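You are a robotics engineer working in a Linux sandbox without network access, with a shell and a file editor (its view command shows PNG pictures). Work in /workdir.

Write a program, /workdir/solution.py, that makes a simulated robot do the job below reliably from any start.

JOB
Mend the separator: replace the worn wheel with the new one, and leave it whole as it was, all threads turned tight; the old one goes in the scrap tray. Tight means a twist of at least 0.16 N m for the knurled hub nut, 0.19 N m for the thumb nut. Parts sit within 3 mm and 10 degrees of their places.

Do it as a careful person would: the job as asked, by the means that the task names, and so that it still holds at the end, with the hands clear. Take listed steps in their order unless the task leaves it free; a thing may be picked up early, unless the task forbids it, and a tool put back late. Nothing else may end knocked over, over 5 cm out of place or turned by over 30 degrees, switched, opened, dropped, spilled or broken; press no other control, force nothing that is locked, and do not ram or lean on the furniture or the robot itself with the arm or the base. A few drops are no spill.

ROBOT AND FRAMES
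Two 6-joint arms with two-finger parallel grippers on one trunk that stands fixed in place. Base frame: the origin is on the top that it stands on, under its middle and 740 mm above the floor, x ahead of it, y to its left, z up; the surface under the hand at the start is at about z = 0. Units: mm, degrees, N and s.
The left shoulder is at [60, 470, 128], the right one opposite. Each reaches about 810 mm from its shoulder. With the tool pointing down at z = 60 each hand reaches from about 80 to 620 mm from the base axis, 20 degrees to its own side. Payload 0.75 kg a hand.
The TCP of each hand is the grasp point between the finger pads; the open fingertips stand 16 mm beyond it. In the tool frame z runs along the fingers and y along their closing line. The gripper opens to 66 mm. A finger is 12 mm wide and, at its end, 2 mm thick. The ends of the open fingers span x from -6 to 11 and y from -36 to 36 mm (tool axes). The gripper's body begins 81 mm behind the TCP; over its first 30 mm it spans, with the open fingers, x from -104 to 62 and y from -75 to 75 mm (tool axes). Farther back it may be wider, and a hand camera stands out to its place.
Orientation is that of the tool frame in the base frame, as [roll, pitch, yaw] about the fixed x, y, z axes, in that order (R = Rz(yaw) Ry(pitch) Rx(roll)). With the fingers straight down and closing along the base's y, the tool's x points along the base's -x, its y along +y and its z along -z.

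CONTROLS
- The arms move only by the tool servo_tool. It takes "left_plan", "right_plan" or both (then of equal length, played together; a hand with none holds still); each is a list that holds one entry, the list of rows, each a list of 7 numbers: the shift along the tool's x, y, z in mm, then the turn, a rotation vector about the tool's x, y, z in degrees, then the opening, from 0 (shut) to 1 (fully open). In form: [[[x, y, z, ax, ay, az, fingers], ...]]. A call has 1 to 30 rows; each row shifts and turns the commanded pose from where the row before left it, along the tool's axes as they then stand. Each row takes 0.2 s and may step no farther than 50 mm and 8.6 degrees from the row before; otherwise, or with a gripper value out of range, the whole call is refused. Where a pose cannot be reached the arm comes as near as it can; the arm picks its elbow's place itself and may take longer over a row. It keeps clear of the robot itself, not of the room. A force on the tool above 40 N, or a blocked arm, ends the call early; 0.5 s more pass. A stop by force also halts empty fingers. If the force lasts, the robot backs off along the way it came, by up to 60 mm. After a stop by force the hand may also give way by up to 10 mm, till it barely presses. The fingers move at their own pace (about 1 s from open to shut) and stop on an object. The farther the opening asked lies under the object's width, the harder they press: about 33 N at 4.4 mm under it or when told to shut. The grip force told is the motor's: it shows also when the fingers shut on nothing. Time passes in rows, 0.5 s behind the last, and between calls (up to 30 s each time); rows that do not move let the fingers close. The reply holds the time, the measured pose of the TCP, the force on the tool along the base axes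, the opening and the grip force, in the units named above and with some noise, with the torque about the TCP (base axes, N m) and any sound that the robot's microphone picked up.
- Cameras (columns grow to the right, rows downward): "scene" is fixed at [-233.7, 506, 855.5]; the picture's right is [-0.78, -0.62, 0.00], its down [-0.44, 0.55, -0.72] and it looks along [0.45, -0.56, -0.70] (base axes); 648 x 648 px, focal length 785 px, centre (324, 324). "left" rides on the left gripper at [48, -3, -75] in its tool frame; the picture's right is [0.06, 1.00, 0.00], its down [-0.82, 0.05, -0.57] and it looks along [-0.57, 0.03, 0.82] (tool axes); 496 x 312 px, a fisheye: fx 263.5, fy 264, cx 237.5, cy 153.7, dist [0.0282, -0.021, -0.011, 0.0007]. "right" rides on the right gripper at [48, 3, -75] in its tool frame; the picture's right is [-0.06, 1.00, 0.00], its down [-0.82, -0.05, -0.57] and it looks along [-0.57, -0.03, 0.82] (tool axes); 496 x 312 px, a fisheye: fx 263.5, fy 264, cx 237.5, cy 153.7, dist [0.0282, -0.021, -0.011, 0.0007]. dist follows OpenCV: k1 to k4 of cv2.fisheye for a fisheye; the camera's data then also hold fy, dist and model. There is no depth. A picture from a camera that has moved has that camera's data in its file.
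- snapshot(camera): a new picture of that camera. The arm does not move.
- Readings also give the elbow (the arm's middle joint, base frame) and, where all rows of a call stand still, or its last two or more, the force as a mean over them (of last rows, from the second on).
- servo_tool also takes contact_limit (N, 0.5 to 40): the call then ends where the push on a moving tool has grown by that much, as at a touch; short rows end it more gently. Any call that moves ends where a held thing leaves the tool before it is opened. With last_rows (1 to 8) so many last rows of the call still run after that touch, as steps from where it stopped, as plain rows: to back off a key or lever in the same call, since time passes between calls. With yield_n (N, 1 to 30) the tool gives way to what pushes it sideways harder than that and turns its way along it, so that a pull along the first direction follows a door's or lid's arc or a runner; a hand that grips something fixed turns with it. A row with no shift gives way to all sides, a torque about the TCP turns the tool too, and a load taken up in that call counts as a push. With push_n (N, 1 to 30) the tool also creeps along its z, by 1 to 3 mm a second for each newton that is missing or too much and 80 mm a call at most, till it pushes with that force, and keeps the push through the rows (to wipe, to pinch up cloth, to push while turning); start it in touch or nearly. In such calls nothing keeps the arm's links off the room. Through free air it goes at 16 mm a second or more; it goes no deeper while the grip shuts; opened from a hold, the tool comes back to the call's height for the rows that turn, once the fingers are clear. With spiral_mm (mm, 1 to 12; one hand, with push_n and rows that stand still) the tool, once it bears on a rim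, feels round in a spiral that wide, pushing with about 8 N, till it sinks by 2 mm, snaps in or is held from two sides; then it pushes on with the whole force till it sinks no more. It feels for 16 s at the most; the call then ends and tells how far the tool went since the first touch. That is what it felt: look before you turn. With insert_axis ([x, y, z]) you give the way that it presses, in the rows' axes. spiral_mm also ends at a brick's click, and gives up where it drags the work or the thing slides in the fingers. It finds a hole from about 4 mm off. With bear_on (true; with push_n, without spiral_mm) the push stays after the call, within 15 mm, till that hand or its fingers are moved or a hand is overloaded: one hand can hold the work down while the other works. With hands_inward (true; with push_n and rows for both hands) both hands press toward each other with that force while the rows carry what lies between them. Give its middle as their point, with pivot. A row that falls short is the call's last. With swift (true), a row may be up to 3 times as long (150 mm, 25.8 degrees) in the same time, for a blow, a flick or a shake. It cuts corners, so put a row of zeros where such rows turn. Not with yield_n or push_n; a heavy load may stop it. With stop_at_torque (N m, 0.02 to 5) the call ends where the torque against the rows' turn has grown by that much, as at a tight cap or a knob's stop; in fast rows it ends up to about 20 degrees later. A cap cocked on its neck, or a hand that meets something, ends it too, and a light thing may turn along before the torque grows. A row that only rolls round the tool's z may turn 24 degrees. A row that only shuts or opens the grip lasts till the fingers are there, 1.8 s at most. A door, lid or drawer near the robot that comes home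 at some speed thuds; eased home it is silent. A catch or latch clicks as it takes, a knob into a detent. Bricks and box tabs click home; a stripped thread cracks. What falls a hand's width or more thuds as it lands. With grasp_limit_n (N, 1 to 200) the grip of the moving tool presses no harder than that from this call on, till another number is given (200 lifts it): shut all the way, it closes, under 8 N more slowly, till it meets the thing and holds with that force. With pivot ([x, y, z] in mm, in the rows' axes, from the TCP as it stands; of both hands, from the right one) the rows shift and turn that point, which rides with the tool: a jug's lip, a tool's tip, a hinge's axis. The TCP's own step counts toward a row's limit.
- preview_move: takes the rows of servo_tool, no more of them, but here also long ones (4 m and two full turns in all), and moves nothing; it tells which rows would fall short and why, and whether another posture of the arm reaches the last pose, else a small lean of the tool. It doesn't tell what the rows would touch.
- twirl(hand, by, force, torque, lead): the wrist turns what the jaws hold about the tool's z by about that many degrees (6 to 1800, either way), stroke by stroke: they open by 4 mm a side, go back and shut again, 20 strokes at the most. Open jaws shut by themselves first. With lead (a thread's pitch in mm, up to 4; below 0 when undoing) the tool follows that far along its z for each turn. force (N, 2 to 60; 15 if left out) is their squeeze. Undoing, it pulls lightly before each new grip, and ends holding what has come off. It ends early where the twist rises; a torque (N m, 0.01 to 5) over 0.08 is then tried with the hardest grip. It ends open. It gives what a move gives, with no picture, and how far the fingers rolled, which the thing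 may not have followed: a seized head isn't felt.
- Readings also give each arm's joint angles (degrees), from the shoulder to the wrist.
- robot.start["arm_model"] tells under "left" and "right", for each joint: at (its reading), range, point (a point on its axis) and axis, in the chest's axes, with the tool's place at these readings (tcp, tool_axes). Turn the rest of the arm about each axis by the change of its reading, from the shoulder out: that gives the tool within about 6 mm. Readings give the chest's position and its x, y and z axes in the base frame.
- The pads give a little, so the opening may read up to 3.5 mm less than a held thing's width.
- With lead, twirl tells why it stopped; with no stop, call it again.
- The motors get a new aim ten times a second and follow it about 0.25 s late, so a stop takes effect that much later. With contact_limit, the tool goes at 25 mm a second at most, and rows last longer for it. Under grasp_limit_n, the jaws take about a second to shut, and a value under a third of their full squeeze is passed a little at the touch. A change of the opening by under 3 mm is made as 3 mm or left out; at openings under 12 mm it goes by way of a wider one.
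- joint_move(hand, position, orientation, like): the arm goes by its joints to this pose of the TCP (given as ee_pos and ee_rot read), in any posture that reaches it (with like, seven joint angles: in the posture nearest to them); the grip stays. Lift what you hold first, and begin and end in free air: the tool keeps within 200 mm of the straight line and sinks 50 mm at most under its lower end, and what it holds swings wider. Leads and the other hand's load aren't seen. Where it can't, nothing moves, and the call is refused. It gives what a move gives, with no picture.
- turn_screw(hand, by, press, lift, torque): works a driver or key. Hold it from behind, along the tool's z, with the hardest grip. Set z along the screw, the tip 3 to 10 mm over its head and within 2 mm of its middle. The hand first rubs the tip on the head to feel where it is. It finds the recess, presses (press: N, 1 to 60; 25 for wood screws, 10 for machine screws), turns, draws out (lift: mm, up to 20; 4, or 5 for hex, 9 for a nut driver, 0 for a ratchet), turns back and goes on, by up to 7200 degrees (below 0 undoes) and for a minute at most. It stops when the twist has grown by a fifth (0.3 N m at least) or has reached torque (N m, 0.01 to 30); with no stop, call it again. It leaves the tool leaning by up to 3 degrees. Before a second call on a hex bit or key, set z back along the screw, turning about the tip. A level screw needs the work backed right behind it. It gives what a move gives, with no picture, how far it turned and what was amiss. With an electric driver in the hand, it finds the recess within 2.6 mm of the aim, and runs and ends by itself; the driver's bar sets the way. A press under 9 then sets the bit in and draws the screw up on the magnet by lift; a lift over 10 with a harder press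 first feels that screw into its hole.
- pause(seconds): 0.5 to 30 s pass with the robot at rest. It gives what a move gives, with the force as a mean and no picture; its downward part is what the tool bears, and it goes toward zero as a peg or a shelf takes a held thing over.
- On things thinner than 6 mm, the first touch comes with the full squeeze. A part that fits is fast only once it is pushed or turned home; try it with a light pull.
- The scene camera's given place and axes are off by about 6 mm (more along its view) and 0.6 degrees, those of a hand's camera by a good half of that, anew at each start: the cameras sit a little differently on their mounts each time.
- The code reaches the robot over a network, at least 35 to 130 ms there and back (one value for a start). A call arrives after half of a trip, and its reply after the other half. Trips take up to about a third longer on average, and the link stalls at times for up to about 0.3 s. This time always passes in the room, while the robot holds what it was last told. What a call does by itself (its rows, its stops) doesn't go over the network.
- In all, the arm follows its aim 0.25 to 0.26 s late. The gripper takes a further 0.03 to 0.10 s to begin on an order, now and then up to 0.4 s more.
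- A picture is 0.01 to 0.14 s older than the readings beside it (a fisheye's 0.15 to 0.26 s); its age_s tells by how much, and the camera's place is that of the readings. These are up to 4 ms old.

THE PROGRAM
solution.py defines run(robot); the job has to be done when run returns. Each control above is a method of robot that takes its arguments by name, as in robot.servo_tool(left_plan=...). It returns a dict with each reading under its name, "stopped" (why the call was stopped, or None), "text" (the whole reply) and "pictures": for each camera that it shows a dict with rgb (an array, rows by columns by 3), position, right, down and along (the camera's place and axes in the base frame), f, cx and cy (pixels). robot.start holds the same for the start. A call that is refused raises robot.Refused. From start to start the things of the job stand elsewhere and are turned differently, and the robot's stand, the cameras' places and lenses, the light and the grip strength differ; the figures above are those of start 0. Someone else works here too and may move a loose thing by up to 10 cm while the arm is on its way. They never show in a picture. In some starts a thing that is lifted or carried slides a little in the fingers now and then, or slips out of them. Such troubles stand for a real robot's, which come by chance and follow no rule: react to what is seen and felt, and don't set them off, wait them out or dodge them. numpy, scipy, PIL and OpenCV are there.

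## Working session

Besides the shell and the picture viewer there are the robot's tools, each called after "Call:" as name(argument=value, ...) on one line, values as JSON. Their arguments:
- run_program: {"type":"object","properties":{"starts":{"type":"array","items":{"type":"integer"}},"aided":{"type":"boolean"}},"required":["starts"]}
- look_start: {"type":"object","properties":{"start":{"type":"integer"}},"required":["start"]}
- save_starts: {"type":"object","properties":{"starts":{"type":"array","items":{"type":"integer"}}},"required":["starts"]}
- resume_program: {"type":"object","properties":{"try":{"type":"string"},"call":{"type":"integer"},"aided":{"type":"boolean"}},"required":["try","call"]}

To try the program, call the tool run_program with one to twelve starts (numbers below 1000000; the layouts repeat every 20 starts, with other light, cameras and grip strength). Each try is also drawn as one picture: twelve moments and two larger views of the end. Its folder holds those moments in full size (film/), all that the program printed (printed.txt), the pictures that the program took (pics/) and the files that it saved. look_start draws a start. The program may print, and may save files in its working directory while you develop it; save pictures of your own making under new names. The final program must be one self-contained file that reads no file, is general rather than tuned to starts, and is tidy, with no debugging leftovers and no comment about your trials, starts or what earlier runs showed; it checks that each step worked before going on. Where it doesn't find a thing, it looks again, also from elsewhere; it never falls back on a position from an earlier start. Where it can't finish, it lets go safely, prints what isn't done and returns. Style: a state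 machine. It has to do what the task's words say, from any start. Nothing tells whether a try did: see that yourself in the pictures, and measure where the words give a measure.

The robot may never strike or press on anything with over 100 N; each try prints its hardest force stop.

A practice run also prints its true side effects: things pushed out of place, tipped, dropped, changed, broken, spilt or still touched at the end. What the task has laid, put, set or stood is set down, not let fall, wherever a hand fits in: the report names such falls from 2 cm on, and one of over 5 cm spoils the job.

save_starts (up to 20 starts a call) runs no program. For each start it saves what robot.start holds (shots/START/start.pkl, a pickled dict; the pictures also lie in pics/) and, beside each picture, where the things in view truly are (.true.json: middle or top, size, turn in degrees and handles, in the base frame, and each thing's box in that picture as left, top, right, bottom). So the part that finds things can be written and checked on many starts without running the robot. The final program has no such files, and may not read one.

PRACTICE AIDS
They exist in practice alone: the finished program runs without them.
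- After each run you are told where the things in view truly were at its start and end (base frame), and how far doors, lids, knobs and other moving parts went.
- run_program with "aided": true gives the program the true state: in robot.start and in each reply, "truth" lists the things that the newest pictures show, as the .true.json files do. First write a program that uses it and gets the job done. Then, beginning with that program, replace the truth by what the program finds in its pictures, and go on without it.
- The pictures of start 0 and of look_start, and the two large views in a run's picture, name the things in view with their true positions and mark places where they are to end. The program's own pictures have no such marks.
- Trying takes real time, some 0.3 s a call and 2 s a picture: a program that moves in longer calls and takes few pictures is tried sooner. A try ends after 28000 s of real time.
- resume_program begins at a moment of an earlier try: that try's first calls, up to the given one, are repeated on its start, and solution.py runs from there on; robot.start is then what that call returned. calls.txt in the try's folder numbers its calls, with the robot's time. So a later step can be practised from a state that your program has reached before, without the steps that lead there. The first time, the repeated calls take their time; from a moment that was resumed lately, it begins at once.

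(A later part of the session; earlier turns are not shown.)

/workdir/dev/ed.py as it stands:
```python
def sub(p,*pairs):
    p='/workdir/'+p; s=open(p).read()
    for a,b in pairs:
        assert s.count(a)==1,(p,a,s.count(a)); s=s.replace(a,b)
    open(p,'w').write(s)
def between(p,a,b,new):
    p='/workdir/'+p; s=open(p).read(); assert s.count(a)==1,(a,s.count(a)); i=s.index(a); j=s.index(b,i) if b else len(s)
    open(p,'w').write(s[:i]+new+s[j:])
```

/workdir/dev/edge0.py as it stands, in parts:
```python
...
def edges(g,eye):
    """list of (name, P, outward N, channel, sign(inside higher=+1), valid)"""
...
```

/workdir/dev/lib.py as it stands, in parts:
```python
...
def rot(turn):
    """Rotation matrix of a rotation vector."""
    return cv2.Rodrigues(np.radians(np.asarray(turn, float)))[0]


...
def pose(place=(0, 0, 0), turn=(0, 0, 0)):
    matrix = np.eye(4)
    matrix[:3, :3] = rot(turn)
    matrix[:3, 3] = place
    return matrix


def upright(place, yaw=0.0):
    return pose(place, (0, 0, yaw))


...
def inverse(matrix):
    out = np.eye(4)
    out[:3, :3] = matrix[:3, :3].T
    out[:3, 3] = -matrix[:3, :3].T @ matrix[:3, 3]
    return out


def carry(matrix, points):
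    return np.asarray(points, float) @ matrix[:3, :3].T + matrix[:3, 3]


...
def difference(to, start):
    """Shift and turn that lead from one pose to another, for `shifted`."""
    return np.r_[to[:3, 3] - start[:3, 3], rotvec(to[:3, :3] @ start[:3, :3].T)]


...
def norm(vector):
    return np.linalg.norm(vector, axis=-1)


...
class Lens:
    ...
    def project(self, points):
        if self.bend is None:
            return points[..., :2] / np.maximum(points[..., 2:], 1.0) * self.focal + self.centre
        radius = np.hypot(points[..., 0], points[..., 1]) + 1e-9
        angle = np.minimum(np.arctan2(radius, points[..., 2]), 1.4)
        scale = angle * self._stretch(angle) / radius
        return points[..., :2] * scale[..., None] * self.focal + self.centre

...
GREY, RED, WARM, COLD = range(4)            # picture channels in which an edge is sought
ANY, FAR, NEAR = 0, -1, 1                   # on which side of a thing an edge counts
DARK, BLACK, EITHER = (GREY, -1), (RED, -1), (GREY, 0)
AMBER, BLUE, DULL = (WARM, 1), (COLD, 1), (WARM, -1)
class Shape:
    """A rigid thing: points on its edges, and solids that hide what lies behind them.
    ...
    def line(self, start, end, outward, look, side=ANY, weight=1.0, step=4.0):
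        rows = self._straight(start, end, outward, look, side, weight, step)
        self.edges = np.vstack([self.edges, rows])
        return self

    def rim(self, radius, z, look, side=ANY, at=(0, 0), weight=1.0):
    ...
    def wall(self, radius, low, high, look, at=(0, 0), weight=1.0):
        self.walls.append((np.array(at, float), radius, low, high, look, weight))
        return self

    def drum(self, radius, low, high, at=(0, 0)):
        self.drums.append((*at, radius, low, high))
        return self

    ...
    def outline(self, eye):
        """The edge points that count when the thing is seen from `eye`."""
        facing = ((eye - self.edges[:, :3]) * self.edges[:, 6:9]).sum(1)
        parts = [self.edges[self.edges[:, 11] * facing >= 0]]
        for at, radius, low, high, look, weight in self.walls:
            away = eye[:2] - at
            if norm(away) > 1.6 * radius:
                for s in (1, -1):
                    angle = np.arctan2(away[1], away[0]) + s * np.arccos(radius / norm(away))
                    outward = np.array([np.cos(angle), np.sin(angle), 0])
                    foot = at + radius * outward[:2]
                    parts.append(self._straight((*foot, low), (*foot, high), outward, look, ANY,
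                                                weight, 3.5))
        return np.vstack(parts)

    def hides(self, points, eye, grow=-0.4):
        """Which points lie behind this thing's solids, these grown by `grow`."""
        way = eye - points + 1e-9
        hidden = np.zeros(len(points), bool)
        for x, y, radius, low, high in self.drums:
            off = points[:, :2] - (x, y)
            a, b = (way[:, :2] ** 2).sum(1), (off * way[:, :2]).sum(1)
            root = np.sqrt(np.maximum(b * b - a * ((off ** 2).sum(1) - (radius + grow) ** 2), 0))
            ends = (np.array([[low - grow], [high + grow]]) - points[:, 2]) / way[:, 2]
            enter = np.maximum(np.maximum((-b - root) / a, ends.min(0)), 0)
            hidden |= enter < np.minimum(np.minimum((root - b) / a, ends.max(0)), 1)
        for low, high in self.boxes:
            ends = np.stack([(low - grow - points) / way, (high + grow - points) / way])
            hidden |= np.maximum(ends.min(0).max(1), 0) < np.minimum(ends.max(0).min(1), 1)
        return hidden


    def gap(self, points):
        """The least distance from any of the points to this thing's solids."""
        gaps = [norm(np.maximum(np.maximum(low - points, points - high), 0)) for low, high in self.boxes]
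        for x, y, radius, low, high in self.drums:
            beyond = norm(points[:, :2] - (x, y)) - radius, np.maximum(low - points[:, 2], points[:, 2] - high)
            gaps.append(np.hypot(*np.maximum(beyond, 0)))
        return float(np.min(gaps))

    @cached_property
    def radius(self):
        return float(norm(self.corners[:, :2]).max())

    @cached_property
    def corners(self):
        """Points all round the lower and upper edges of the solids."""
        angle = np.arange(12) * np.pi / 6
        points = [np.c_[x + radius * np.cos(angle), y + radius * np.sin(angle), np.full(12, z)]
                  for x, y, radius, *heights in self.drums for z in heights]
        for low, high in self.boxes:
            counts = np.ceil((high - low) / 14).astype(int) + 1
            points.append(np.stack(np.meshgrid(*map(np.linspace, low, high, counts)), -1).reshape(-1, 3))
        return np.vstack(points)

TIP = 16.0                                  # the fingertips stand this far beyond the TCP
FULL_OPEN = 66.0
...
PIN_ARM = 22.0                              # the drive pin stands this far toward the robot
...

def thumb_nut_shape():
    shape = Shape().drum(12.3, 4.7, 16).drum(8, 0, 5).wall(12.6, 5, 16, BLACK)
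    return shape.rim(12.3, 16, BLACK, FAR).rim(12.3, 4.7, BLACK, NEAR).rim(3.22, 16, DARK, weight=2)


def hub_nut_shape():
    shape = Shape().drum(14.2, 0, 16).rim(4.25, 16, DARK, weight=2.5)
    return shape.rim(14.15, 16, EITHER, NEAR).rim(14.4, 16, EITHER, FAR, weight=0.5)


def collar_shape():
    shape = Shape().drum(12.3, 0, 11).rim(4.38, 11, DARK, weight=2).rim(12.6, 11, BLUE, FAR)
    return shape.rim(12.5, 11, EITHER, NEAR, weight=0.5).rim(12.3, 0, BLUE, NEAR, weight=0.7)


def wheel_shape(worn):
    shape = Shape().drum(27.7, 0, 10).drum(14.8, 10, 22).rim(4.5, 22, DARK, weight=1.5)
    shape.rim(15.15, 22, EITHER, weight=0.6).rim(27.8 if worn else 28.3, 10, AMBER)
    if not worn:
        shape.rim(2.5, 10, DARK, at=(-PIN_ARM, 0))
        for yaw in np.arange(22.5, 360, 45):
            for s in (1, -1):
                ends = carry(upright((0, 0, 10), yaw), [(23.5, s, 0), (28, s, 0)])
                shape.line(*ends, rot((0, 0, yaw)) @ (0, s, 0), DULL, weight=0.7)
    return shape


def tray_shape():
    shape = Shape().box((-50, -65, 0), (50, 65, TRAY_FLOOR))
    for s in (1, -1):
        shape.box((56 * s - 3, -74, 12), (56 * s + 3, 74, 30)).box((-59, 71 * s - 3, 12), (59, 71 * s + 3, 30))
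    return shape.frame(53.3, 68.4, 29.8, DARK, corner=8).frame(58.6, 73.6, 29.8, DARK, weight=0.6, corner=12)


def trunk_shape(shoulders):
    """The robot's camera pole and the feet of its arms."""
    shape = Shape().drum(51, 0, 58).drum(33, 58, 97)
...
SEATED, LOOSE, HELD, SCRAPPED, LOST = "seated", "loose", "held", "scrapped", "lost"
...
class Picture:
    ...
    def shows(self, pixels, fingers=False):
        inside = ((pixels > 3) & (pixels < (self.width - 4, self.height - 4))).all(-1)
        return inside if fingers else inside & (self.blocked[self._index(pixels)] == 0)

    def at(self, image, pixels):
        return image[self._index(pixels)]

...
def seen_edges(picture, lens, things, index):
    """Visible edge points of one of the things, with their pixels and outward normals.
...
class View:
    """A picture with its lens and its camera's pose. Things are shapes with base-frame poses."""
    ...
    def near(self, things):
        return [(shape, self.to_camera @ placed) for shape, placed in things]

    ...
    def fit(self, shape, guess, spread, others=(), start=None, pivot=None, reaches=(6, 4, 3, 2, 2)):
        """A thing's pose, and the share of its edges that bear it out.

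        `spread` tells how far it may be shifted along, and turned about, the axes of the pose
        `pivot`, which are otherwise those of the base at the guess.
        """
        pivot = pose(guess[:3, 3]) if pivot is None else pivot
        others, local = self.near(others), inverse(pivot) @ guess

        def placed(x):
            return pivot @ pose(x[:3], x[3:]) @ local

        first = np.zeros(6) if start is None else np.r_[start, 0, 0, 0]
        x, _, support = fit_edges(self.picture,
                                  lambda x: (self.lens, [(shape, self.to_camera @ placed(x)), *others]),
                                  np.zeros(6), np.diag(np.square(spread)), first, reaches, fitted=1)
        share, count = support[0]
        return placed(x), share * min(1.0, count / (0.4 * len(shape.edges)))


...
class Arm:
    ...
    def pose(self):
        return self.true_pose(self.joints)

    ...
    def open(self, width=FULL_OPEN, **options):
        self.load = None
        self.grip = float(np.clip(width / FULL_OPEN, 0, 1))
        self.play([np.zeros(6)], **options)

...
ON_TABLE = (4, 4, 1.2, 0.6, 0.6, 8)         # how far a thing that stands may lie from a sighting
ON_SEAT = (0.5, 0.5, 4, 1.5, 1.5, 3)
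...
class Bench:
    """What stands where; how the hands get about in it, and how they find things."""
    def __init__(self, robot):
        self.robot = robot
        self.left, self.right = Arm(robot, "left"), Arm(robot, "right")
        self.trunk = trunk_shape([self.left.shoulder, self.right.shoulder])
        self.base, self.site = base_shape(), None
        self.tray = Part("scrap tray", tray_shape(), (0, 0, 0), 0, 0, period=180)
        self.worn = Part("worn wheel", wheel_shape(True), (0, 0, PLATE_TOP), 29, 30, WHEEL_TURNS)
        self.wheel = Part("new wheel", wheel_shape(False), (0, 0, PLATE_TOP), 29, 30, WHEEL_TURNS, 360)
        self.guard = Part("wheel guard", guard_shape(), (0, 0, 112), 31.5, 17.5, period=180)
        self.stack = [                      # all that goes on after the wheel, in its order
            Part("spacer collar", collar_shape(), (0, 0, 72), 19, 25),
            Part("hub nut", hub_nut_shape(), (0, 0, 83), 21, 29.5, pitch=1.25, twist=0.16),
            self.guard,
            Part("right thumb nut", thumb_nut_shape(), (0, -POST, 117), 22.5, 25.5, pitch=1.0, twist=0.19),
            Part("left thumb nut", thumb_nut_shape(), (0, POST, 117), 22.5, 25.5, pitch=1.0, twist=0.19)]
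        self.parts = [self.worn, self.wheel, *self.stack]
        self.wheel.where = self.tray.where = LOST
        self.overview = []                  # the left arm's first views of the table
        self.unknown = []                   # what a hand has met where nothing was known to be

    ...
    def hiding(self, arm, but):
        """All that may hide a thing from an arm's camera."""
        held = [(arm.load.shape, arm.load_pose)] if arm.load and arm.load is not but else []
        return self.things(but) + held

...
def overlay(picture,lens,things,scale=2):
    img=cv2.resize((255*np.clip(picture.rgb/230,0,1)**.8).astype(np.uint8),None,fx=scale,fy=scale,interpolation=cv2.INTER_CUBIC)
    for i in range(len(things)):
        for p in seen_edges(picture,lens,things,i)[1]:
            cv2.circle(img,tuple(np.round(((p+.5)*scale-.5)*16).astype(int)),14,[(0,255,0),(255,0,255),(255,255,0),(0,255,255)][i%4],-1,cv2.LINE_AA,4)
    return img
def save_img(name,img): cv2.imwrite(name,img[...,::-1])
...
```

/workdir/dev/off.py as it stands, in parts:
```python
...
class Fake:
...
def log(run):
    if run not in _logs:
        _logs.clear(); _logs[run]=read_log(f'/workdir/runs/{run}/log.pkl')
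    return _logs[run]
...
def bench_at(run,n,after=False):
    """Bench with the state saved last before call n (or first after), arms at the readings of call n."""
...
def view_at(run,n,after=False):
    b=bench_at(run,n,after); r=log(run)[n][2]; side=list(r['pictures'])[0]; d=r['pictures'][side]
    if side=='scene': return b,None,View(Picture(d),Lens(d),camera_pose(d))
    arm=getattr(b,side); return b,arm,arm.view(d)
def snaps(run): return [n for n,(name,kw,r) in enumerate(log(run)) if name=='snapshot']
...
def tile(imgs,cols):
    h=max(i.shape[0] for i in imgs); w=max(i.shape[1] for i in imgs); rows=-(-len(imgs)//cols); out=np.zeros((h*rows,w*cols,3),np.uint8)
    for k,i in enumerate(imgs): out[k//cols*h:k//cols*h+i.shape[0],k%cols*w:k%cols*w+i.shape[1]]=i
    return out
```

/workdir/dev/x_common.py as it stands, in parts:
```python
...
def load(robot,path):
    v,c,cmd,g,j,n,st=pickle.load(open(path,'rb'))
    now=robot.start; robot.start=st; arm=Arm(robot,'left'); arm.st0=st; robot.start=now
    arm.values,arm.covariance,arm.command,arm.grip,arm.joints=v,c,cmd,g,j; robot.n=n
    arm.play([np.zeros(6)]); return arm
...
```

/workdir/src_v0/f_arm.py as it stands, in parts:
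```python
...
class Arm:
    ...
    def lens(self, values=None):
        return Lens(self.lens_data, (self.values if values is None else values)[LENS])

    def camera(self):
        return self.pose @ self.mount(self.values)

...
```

```bash
cd /workdir && ls shots | head -30 | tr '\n' ' '; cat > /tmp/b.py <<'E'
import json,glob
for s in range(20):
    f=sorted(glob.glob(f'/workdir/shots/{s}/pics/*scene*.true.json'))
    d=json.load(open(f[0]))
    items=d if isinstance(d,list) else d.get('things',d)
    if s==0:
        for t in items: print({k:v for k,v in t.items() if k!='box'})
    for t in items:
        if 'leaf' in t['name'] or 'instr' in t['name'] or 'sheet' in t['name']: print(s,{k:v for k,v in t.items() if k not in('box','name')})
E
python3 /tmp/b.py | cut -c1-260
```

```text
0 1 10 11 12 13 14 15 16 17 18 19 2 3 4 5 6 7 8 9 {'name': 'new wheel', 'centre': [160.0, -38.0, 11.0], 'size': [56.0, 56.0, 22.0], 'yaw': -178.0, 'tilt': 0, 'foot_top_z': [0.0, 22.0]}
{'name': 'spacer collar', 'centre': [280.0, 60.0, 78.0], 'size': [25.0, 25.0, 11.0], 'yaw': -90.0, 'tilt': 0, 'foot_top_z': [72.0, 83.0]}
{'name': 'wheel guard', 'centre': [280.0, 60.0, 125.0], 'size': [136.0, 56.0, 25.0], 'yaw': -90.0, 'tilt': 0, 'foot_top_z': [112.0, 137.0]}
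{'name': 'thumb nut', 'centre': [280.0, 112.0, 125.0], 'size': [26.0, 26.0, 16.0], 'yaw': -90.0, 'tilt': 0, 'foot_top_z': [117.0, 133.0]}
{'name': 'thumb nut', 'centre': [280.0, 8.0, 125.0], 'size': [26.0, 26.0, 16.0], 'yaw': -90.0, 'tilt': 0, 'foot_top_z': [117.0, 133.0]}
{'name': 'worn wheel', 'centre': [280.0, 60.0, 61.0], 'size': [56.0, 56.0, 22.0], 'yaw': -90.0, 'tilt': 0, 'foot_top_z': [50.0, 72.0]}
{'name': 'scrap tray', 'top': [290.0, 320.0, 3.0], 'size': [120.0, 90.0], 'yaw': -90.0}
{'name': 'scrap tray', 'centre': [290.0, 320.0, 15.0], 'size': [150.0, 120.0, 30.0], 'yaw': -90.0, 'tilt': 0, 'foot_top_z': [0.0, 30.0]}
{'name': 'leaflet', 'centre': [493.0, 24.0, 133.0], 'size': [420.0, 193.0, 265.0], 'yaw': -87.0, 'tilt': 0, 'foot_top_z': [0.0, 265.0]}
0 {'centre': [493.0, 24.0, 133.0], 'size': [420.0, 193.0, 265.0], 'yaw': -87.0, 'tilt': 0, 'foot_top_z': [0.0, 265.0]}
1 {'centre': [520.0, -7.0, 133.0], 'size': [420.0, 193.0, 265.0], 'yaw': -80.0, 'tilt': 0, 'foot_top_z': [0.0, 265.0]}
2 {'centre': [545.0, -63.0, 133.0], 'size': [420.0, 193.0, 265.0], 'yaw': -103.0, 'tilt': 0, 'foot_top_z': [0.0, 265.0]}
3 {'centre': [620.0, 167.0, 133.0], 'size': [420.0, 193.0, 265.0], 'yaw': -88.0, 'tilt': 0, 'foot_top_z': [0.0, 265.0]}
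4 {'centre': [558.0, 136.0, 133.0], 'size': [420.0, 193.0, 265.0], 'yaw': -101.0, 'tilt': 0, 'foot_top_z': [0.0, 265.0]}
5 {'centre': [482.0, 100.0, 133.0], 'size': [420.0, 193.0, 265.0], 'yaw': -81.0, 'tilt': 0, 'foot_top_z': [0.0, 265.0]}
7 {'centre': [503.0, 10.0, 133.0], 'size': [420.0, 193.0, 265.0], 'yaw': -94.0, 'tilt': 0, 'foot_top_z': [0.0, 265.0]}
8 {'centre': [571.0, 66.0, 133.0], 'size': [420.0, 193.0, 265.0], 'yaw': -103.0, 'tilt': 0, 'foot_top_z': [0.0, 265.0]}
9 {'centre': [582.0, 166.0, 133.0], 'size': [420.0, 193.0, 265.0], 'yaw': -96.0, 'tilt': 0, 'foot_top_z': [0.0, 265.0]}
10 {'centre': [571.0, -36.0, 133.0], 'size': [420.0, 193.0, 265.0], 'yaw': -101.0, 'tilt': 0, 'foot_top_z': [0.0, 265.0]}
11 {'centre': [581.0, 58.0, 133.0], 'size': [420.0, 193.0, 265.0], 'yaw': -88.0, 'tilt': 0, 'foot_top_z': [0.0, 265.0]}
12 {'centre': [596.0, 127.0, 133.0], 'size': [420.0, 193.0, 265.0], 'yaw': -95.0, 'tilt': 0, 'foot_top_z': [0.0, 265.0]}
14 {'centre': [571.0, 15.0, 133.0], 'size': [420.0, 193.0, 265.0], 'yaw': -77.0, 'tilt': 0, 'foot_top_z': [0.0, 265.0]}
15 {'centre': [507.0, 68.0, 133.0], 'size': [420.0, 193.0, 265.0], 'yaw': -88.0, 'tilt': 0, 'foot_top_z': [0.0, 265.0]}
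16 {'centre': [493.0, 149.0, 133.0], 'size': [420.0, 193.0, 265.0], 'yaw': -82.0, 'tilt': 0, 'foot_top_z': [0.0, 265.0]}
17 {'centre': [577.0, 135.0, 133.0], 'size': [420.0, 193.0, 265.0], 'yaw': -83.0, 'tilt': 0, 'foot_top_z': [0.0, 265.0]}
19 {'centre': [576.0, 172.0, 133.0], 'size': [420.0, 193.0, 265.0], 'yaw': -78.0, 'tilt': 0, 'foot_top_z': [0.0, 265.0]}
```

```bash
cd /workdir && cp -r src src_v1 && cp dev/lib.py dev/lib_v1.py
cat > /tmp/ed1.py <<'E'
from ed import *
sub('src/c_shape.py',
('''ANY, FAR, NEAR = 0, -1, 1                   # on which side of a thing an edge counts''',
 '''ANY, FAR, NEAR = 0, -1, 1                   # on which side an edge counts, for an eye above it'''),
('''        facing = ((eye - self.edges[:, :3]) * self.edges[:, 6:9]).sum(1)
''','''        way = eye - self.edges[:, :3]
        facing = (way * self.edges[:, 6:9]).sum(1) * way[:, 2]
'''),
('''        return hidden


    def gap''','''        return hidden

    def gap'''),
('''            beyond = norm(points[:, :2] - (x, y)) - radius, np.maximum(low - points[:, 2], points[:, 2] - high)
            gaps.append(np.hypot(*np.maximum(beyond, 0)))
''','''            aside = norm(points[:, :2] - (x, y)) - radius
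            beyond = np.maximum(low - points[:, 2], points[:, 2] - high)
            gaps.append(np.hypot(np.maximum(aside, 0), np.maximum(beyond, 0)))
'''),
('''    @cached_property
    def corners(self):''','''    @cached_property
    def middle(self):
        return np.array([0, 0, self.corners[:, 2].max() / 2])

    @cached_property
    def corners(self):'''),
('''        return np.vstack(points)
''','''        return np.vstack(points)

'''))
between('src/d_parts.py','def thumb_nut_shape','def tray_shape','''def thumb_nut_shape():
    shape = Shape().drum(12.3, 4.7, 16).drum(8, 0, 5).wall(12.6, 5, 16, BLACK)
    shape.rim(12.3, 16, BLACK, FAR).rim(12.3, 4.7, BLACK, NEAR).rim(8, 0, BLACK, NEAR, weight=0.3)
    return shape.rim(3.22, 16, DARK, weight=2).rim(3.22, 0, DARK, weight=2)


def hub_nut_shape():
    shape = Shape().drum(14.2, 0, 16).wall(14.7, 0, 16, EITHER, weight=0.7)
    for z, side in ((16, NEAR), (0, FAR)):
        shape.rim(4.25, z, DARK, weight=2.5).rim(14.15, z, EITHER, side)
        shape.rim(14.4, z, EITHER, -side, weight=0.5)
    return shape


def collar_shape():
    shape = Shape().drum(12.3, 0, 11).wall(12.5, 0, 11, BLUE)
    for z, side in ((11, NEAR), (0, FAR)):
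        shape.rim(4.38, z, DARK, weight=2).rim(12.5, z, EITHER, side, weight=0.5).rim(12.5, z, BLUE, -side)
    return shape


def wheel_shape(radius, slots=False):
    shape = Shape().drum(27.7, 0, 10).drum(14.8, 10, 22).wall(radius, 0, 10, AMBER)
    shape.rim(4.5, 22, DARK, weight=1.5).rim(4.5, 0, DARK, weight=1.5).rim(15.15, 22, EITHER, weight=0.6)
    shape.rim(radius, 10, AMBER, FAR).rim(radius, 0, AMBER, NEAR)
    shape.rim(radius, 10, EITHER, NEAR, weight=0.5).rim(radius, 0, EITHER, FAR, weight=0.5)
    if slots:
        shape.rim(2.5, 10, DARK, at=(-PIN_ARM, 0))
        for yaw in np.arange(22.5, 360, 45):
            for s in (1, -1):
                ends = carry(upright((0, 0, 10), yaw), [(23.5, s, 0), (28, s, 0)])
                shape.line(*ends, rot((0, 0, yaw)) @ (0, s, 0), DULL, weight=0.7)
    return shape


''')
sub('src/g_bench.py',('wheel_shape(True)','wheel_shape(27.8)'),('wheel_shape(False)','wheel_shape(28.3, True)'))
sub('src/e_vision.py',('''        return placed(x), share * min(1.0, count / (0.4 * len(shape.edges)))''',
'''        whole = len(seen_edges(None, self.lens, self.near([(shape, placed(x))]), 0)[0])
        return placed(x), share * min(1.0, count / (0.55 * whole + 1))'''))
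E
dev/py /tmp/ed1.py && python3 dev/build.py lib && cat > /tmp/ev.py <<'E'
from off import *
import lib_v1, collections
old={p.name:p.shape for p in lib_v1.Bench(Fake(log('011_start4')[0][2])).parts}
res=collections.defaultdict(list)
for run in ['011_start4','011_start0','011_start7','011_start11','011_start15','011_start1']:
    for n in snaps(run):
        if n<26: continue
        try: b,arm,v=view_at(run,n); b2=bench_at(run,n,True)
        except IndexError: continue
        if arm is None or not arm.calibrated: continue
        v1=lib_v1.View(v.picture,v.lens,v.camera)
        for p,p2 in zip(b.parts,b2.parts):
            if p.where!=p2.where or p.where not in(LOOSE,SEATED) or norm(p.pose[:3,3]-p2.pose[:3,3])>3: continue
            c=carry(v.to_camera@p.pose,p.shape.middle); px=v.lens.project(c)
            if norm(c)>260 or not v.picture.shows(px[None])[0]: continue
            oth=b.hiding(arm,p)
            if any(s.hides(carry(inverse(P),carry(p.pose,p.shape.middle*2)[None]),carry(inverse(P),v.camera[:3,3]))[0] for s,P in oth): continue
            sp=ON_TABLE if p.where==LOOSE else ON_SEAT
            P,s=v.fit(p.shape,p.pose,sp,oth); P1,s1=v1.fit(old[p.name],p.pose,sp,oth)
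            pts=v.lens.project(carry(v.to_camera@P,p.shape.middle+0.7*(p.shape.corners-p.shape.middle)))
            pts=pts[v.picture.shows(pts)]
            if len(pts)==0: continue
            res[p.name.replace('left ','').replace('right ',''),p.where].append([s1,s,P1[2,3]-p.pose[2,3],P[2,3]-p.pose[2,3],norm(P[:2,3]-P1[:2,3]),np.median(v.picture.at(v.picture.channels[0],pts)),np.median(v.picture.at(v.picture.channels[2],pts)),norm(c)])
for k,r in sorted(res.items()):
    r=np.array(r); q=lambda i:np.percentile(r[:,i],[0,15,50,100]).round(2)
    print(k,len(r),'old',q(0),'new',q(1),'dz',r[:,2].mean().round(1),r[:,2].std().round(1),'->',r[:,3].mean().round(1),r[:,3].std().round(1),'dxy',np.median(r[:,4]).round(1),'grey',q(5).round(),'warm',q(6).round())
E
time dev/py /tmp/ev.py
```

```text
('hub nut', 'loose') 12 old [0.8  0.83 0.94 1.  ] new [0.83 0.84 0.88 0.95] dz -0.1 0.3 -> -0.1 0.3 dxy 0.0 grey [125. 136. 140. 257.] warm [-3.  0.  1.  7.]
('hub nut', 'seated') 2 old [0.91 0.91 0.91 0.91] new [0.85 0.85 0.86 0.86] dz 0.2 0.0 -> 0.5 0.2 dxy 0.2 grey [94. 94. 94. 94.] warm [2. 3. 3. 5.]
('new wheel', 'loose') 16 old [0.5  0.71 0.76 0.93] new [0.67 0.73 0.79 0.87] dz 0.4 0.8 -> -0.8 1.0 dxy 2.1 grey [ 83. 105. 116. 239.] warm [ 55.  83.  88. 108.]
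('spacer collar', 'loose') 3 old [0.89 0.92 0.97 1.  ] new [0.92 0.93 0.97 1.  ] dz -0.7 0.3 -> -0.8 0.3 dxy 0.2 grey [ 97.  98.  99. 100.] warm [-87. -86. -86. -75.]
('thumb nut', 'loose') 68 old [0.63 0.92 0.97 1.  ] new [0.77 0.92 0.97 1.  ] dz -0.1 0.4 -> -0.1 0.4 dxy 0.0 grey [29. 39. 45. 93.] warm [-2. -0.  2.  4.]
('thumb nut', 'seated') 5 old [0.82 0.91 0.97 1.  ] new [0.82 0.91 0.97 1.  ] dz -0.3 0.2 -> -0.3 0.2 dxy 0.0 grey [39. 40. 45. 47.] warm [-0. -0. -0.  2.]
('wheel guard', 'loose') 4 old [0.37 0.43 0.54 0.78] new [0.51 0.59 0.74 1.  ] dz -0.1 0.9 -> -0.1 0.9 dxy 0.0 grey [75. 75. 80. 87.] warm [10. 26. 50. 55.]
('wheel guard', 'seated') 9 old [0.73 0.74 0.76 1.  ] new [0.86 0.9  0.96 1.  ] dz 0.7 0.4 -> 0.7 0.4 dxy 0.0 grey [55. 58. 61. 71.] warm [ 5.  5.  9. 75.]
real	0m28.047s
user	0m27.002s
sys	0m0.683s
```

```bash
cd /workdir && cat > /tmp/ev2.py <<'E'
from off import *
imgs=[]
for run,n,name in [('011_start4',283,'new wheel'),('011_start4',279,'new wheel'),('011_start4',243,'worn wheel'),('011_start4',240,'worn wheel'),('011_start15',13,'new wheel'),('011_start7',15,'new wheel')]:
    n=min(snaps(run),key=lambda k:abs(k-n-.4))
    b,arm,v=view_at(run,n+0,True); p=[p for p in b.parts if p.name==name][0]
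    b0=bench_at(run,n); pp=p.pose
    P,s=v.fit(p.shape,pp,ON_TABLE,[]); print(run,n,s,difference(P,pp))
    im=overlay(v.picture,v.lens,v.near([(p.shape,P)]),4); c=(v.lens.project(carry(v.to_camera@P,p.shape.middle))*4).astype(int)
    raw=overlay(v.picture,v.lens,[],4)
    f=lambda im:np.pad(im,((300,300),(300,300),(0,0)))[c[1]+50:c[1]+550,c[0]+50:c[0]+550]
    imgs+=[f(im)]
save_img('/tmp/m.png',tile(imgs,3))
E
dev/py /tmp/ev2.py
```

```text
011_start4 284 0.6991097922848667 [ 0.01  0.1   0.06 -0.78  0.45 -0.13]
011_start4 280 0.7539823008849558 [-0.12  0.15  0.25 -0.62 -0.42 -0.15]
011_start4 243 0.8142644873699851 [-0.02 -0.25 -0.38 -0.4  -0.41 -0.02]
011_start4 241 0.815868263473054 [ 0.01 -0.13 -0.17 -0.54 -0.18 -0.01]Traceback (most recent call last):
  File "/tmp/ev2.py", line 7, in <module>
    P,s=v.fit(p.shape,pp,ON_TABLE,[]); print(run,n,s,difference(P,pp))
        ~~~~~^^^^^^^^^^^^^^^^^^^^^^^^
  File "/workdir/dev/lib.py", line 587, in fit
    pivot = pose(guess[:3, 3]) if pivot is None else pivot
                 ~~~~~^^^^^^^
TypeError: 'NoneType' object is not subscriptable
```

View /tmp/m.png

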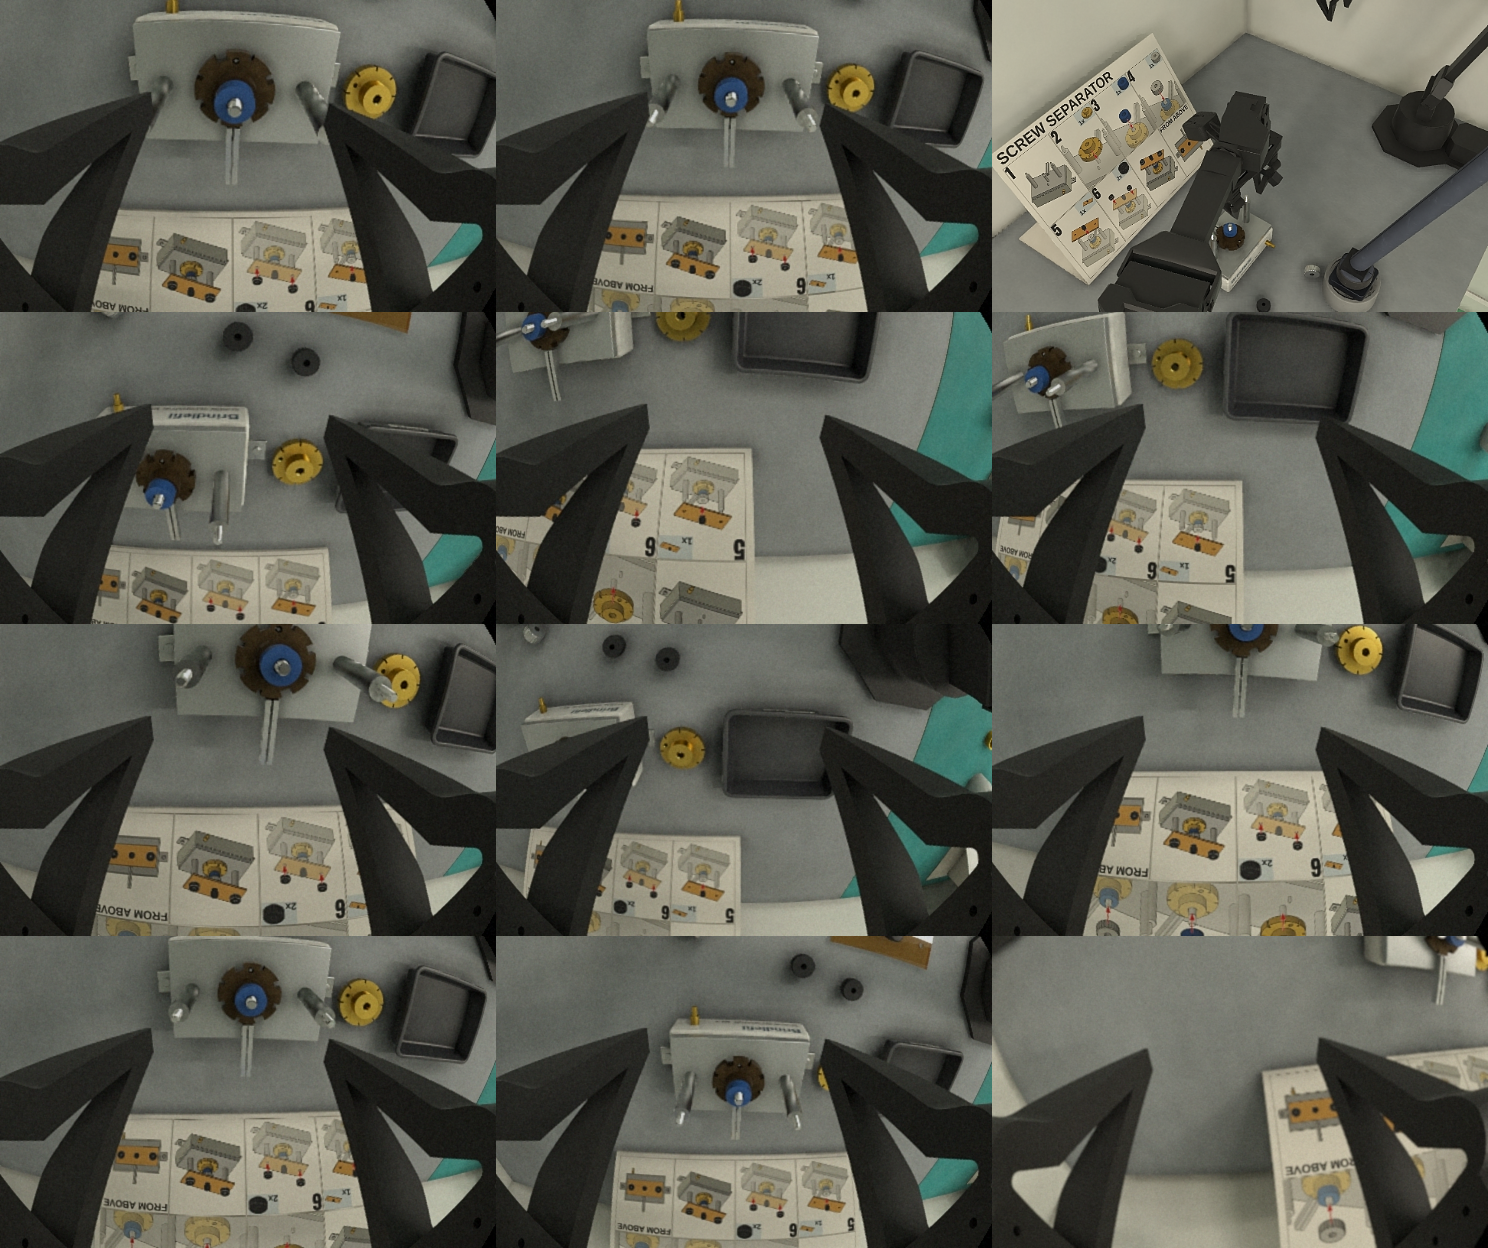

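```bash
cd /workdir && sed -i "s/,('011_start15',13,'new wheel'),('011_start7',15,'new wheel')/,('011_start7',82,'new wheel'),('011_start15',82,'new wheel')/" /tmp/ev2.py && dev/py /tmp/ev2.py
```

```text
011_start4 284 0.6991097922848667 [ 0.01  0.1   0.06 -0.78  0.45 -0.13]
011_start4 280 0.7539823008849558 [-0.12  0.15  0.25 -0.62 -0.42 -0.15]
011_start4 243 0.8142644873699851 [-0.02 -0.25 -0.38 -0.4  -0.41 -0.02]
011_start4 241 0.815868263473054 [ 0.01 -0.13 -0.17 -0.54 -0.18 -0.01]
011_start7 72 0.0 [0. 0. 0. 0. 0. 0.]
011_start15 63 0.0 [0. 0. 0. 0. 0. 0.]
```

View /tmp/m.png

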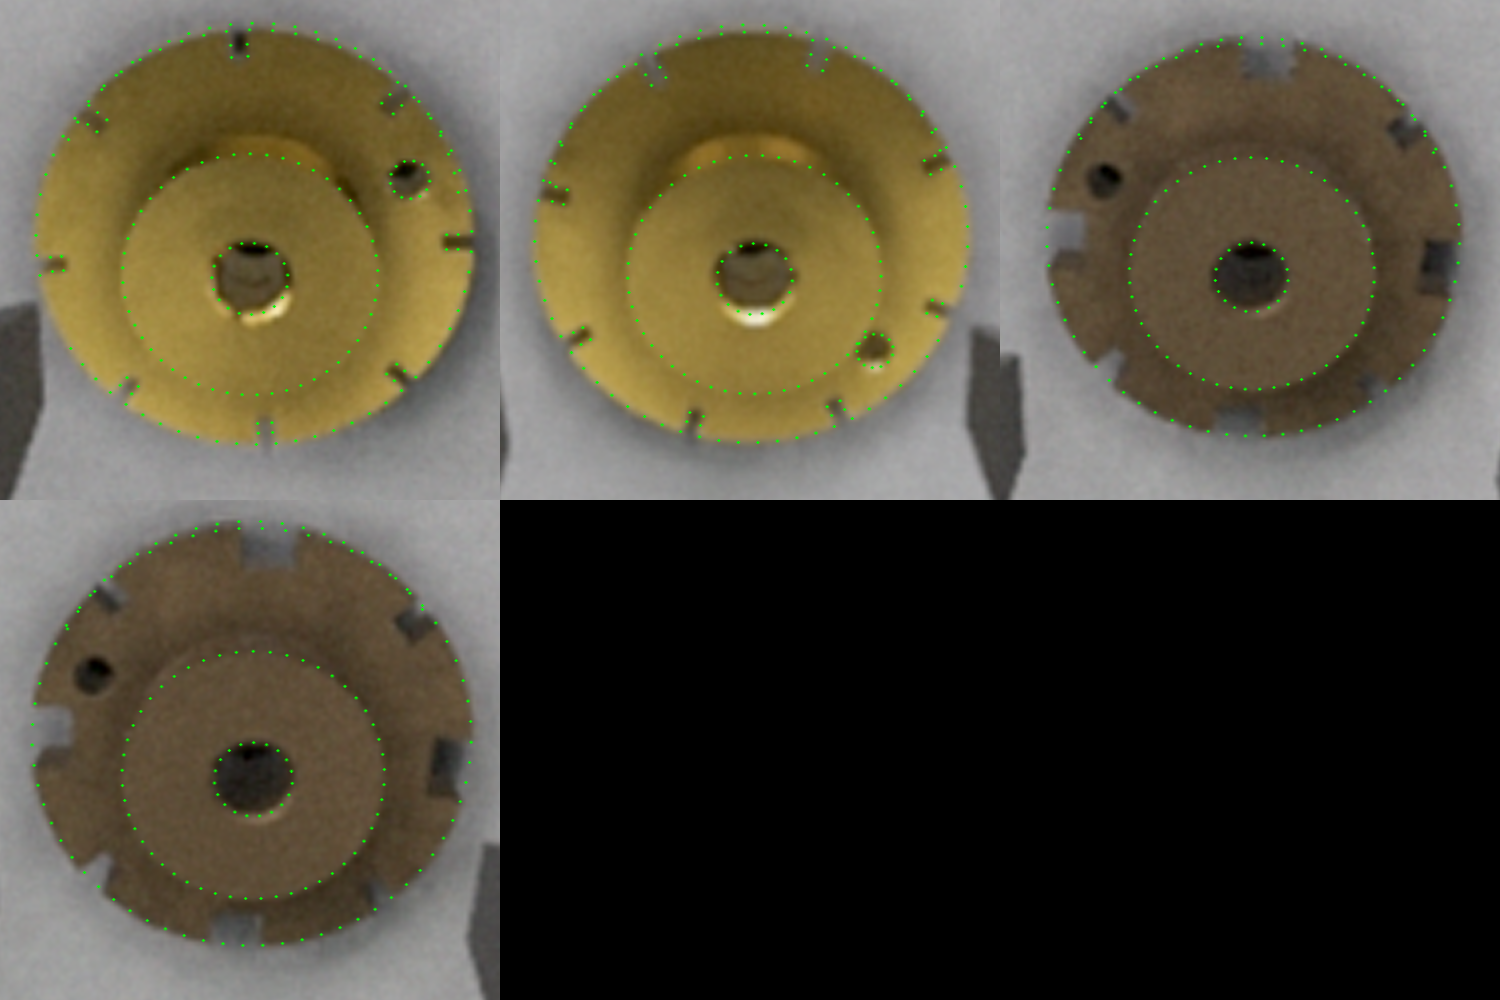

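```bash
cd /workdir && cat > /tmp/ev3.py <<'E'
from off import *
imgs=[]
for run in ['011_start15','011_start7','011_start0','011_start4']:
  for n in snaps(run):
    if n<14: continue
    try: b,arm,v=view_at(run,n)
    except IndexError: continue
    if arm is None: continue
    for p in (b.wheel,b.worn):
        if p.where!=LOOSE: continue
        c=carry(v.to_camera@p.pose,p.shape.middle); px=v.lens.project(c); e=v.camera[:3,3]-p.pose[:3,3]; el=np.degrees(np.arcsin(e[2]/norm(e)))
        if not v.picture.shows(px[None])[0] or el>52 or norm(c)>230: continue
        P,s=v.fit(p.shape,p.pose,ON_TABLE,[]); print(run,n,p.name,round(el),round(norm(c)),round(s,2))
        im=overlay(v.picture,v.lens,v.near([(p.shape,P)]),5); c=(px*5).astype(int)
        imgs.append(np.pad(im,((300,300),(300,300),(0,0)))[c[1]+80:c[1]+520,c[0]+80:c[0]+520])
save_img('/tmp/m.png',tile(imgs[:9],3))
E
dev/py /tmp/ev3.py
```

```text
011_start15 215 new wheel 47 181 0.83
011_start15 219 new wheel 49 192 0.85
011_start7 119 new wheel 38 194 0.67
011_start7 123 new wheel 41 205 0.72
011_start0 75 new wheel 34 218 0.84
011_start0 129 new wheel 45 171 0.76
011_start0 133 new wheel 47 184 0.78
011_start0 234 new wheel 48 161 0.79
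011_start0 239 new wheel 52 174 0.87
```

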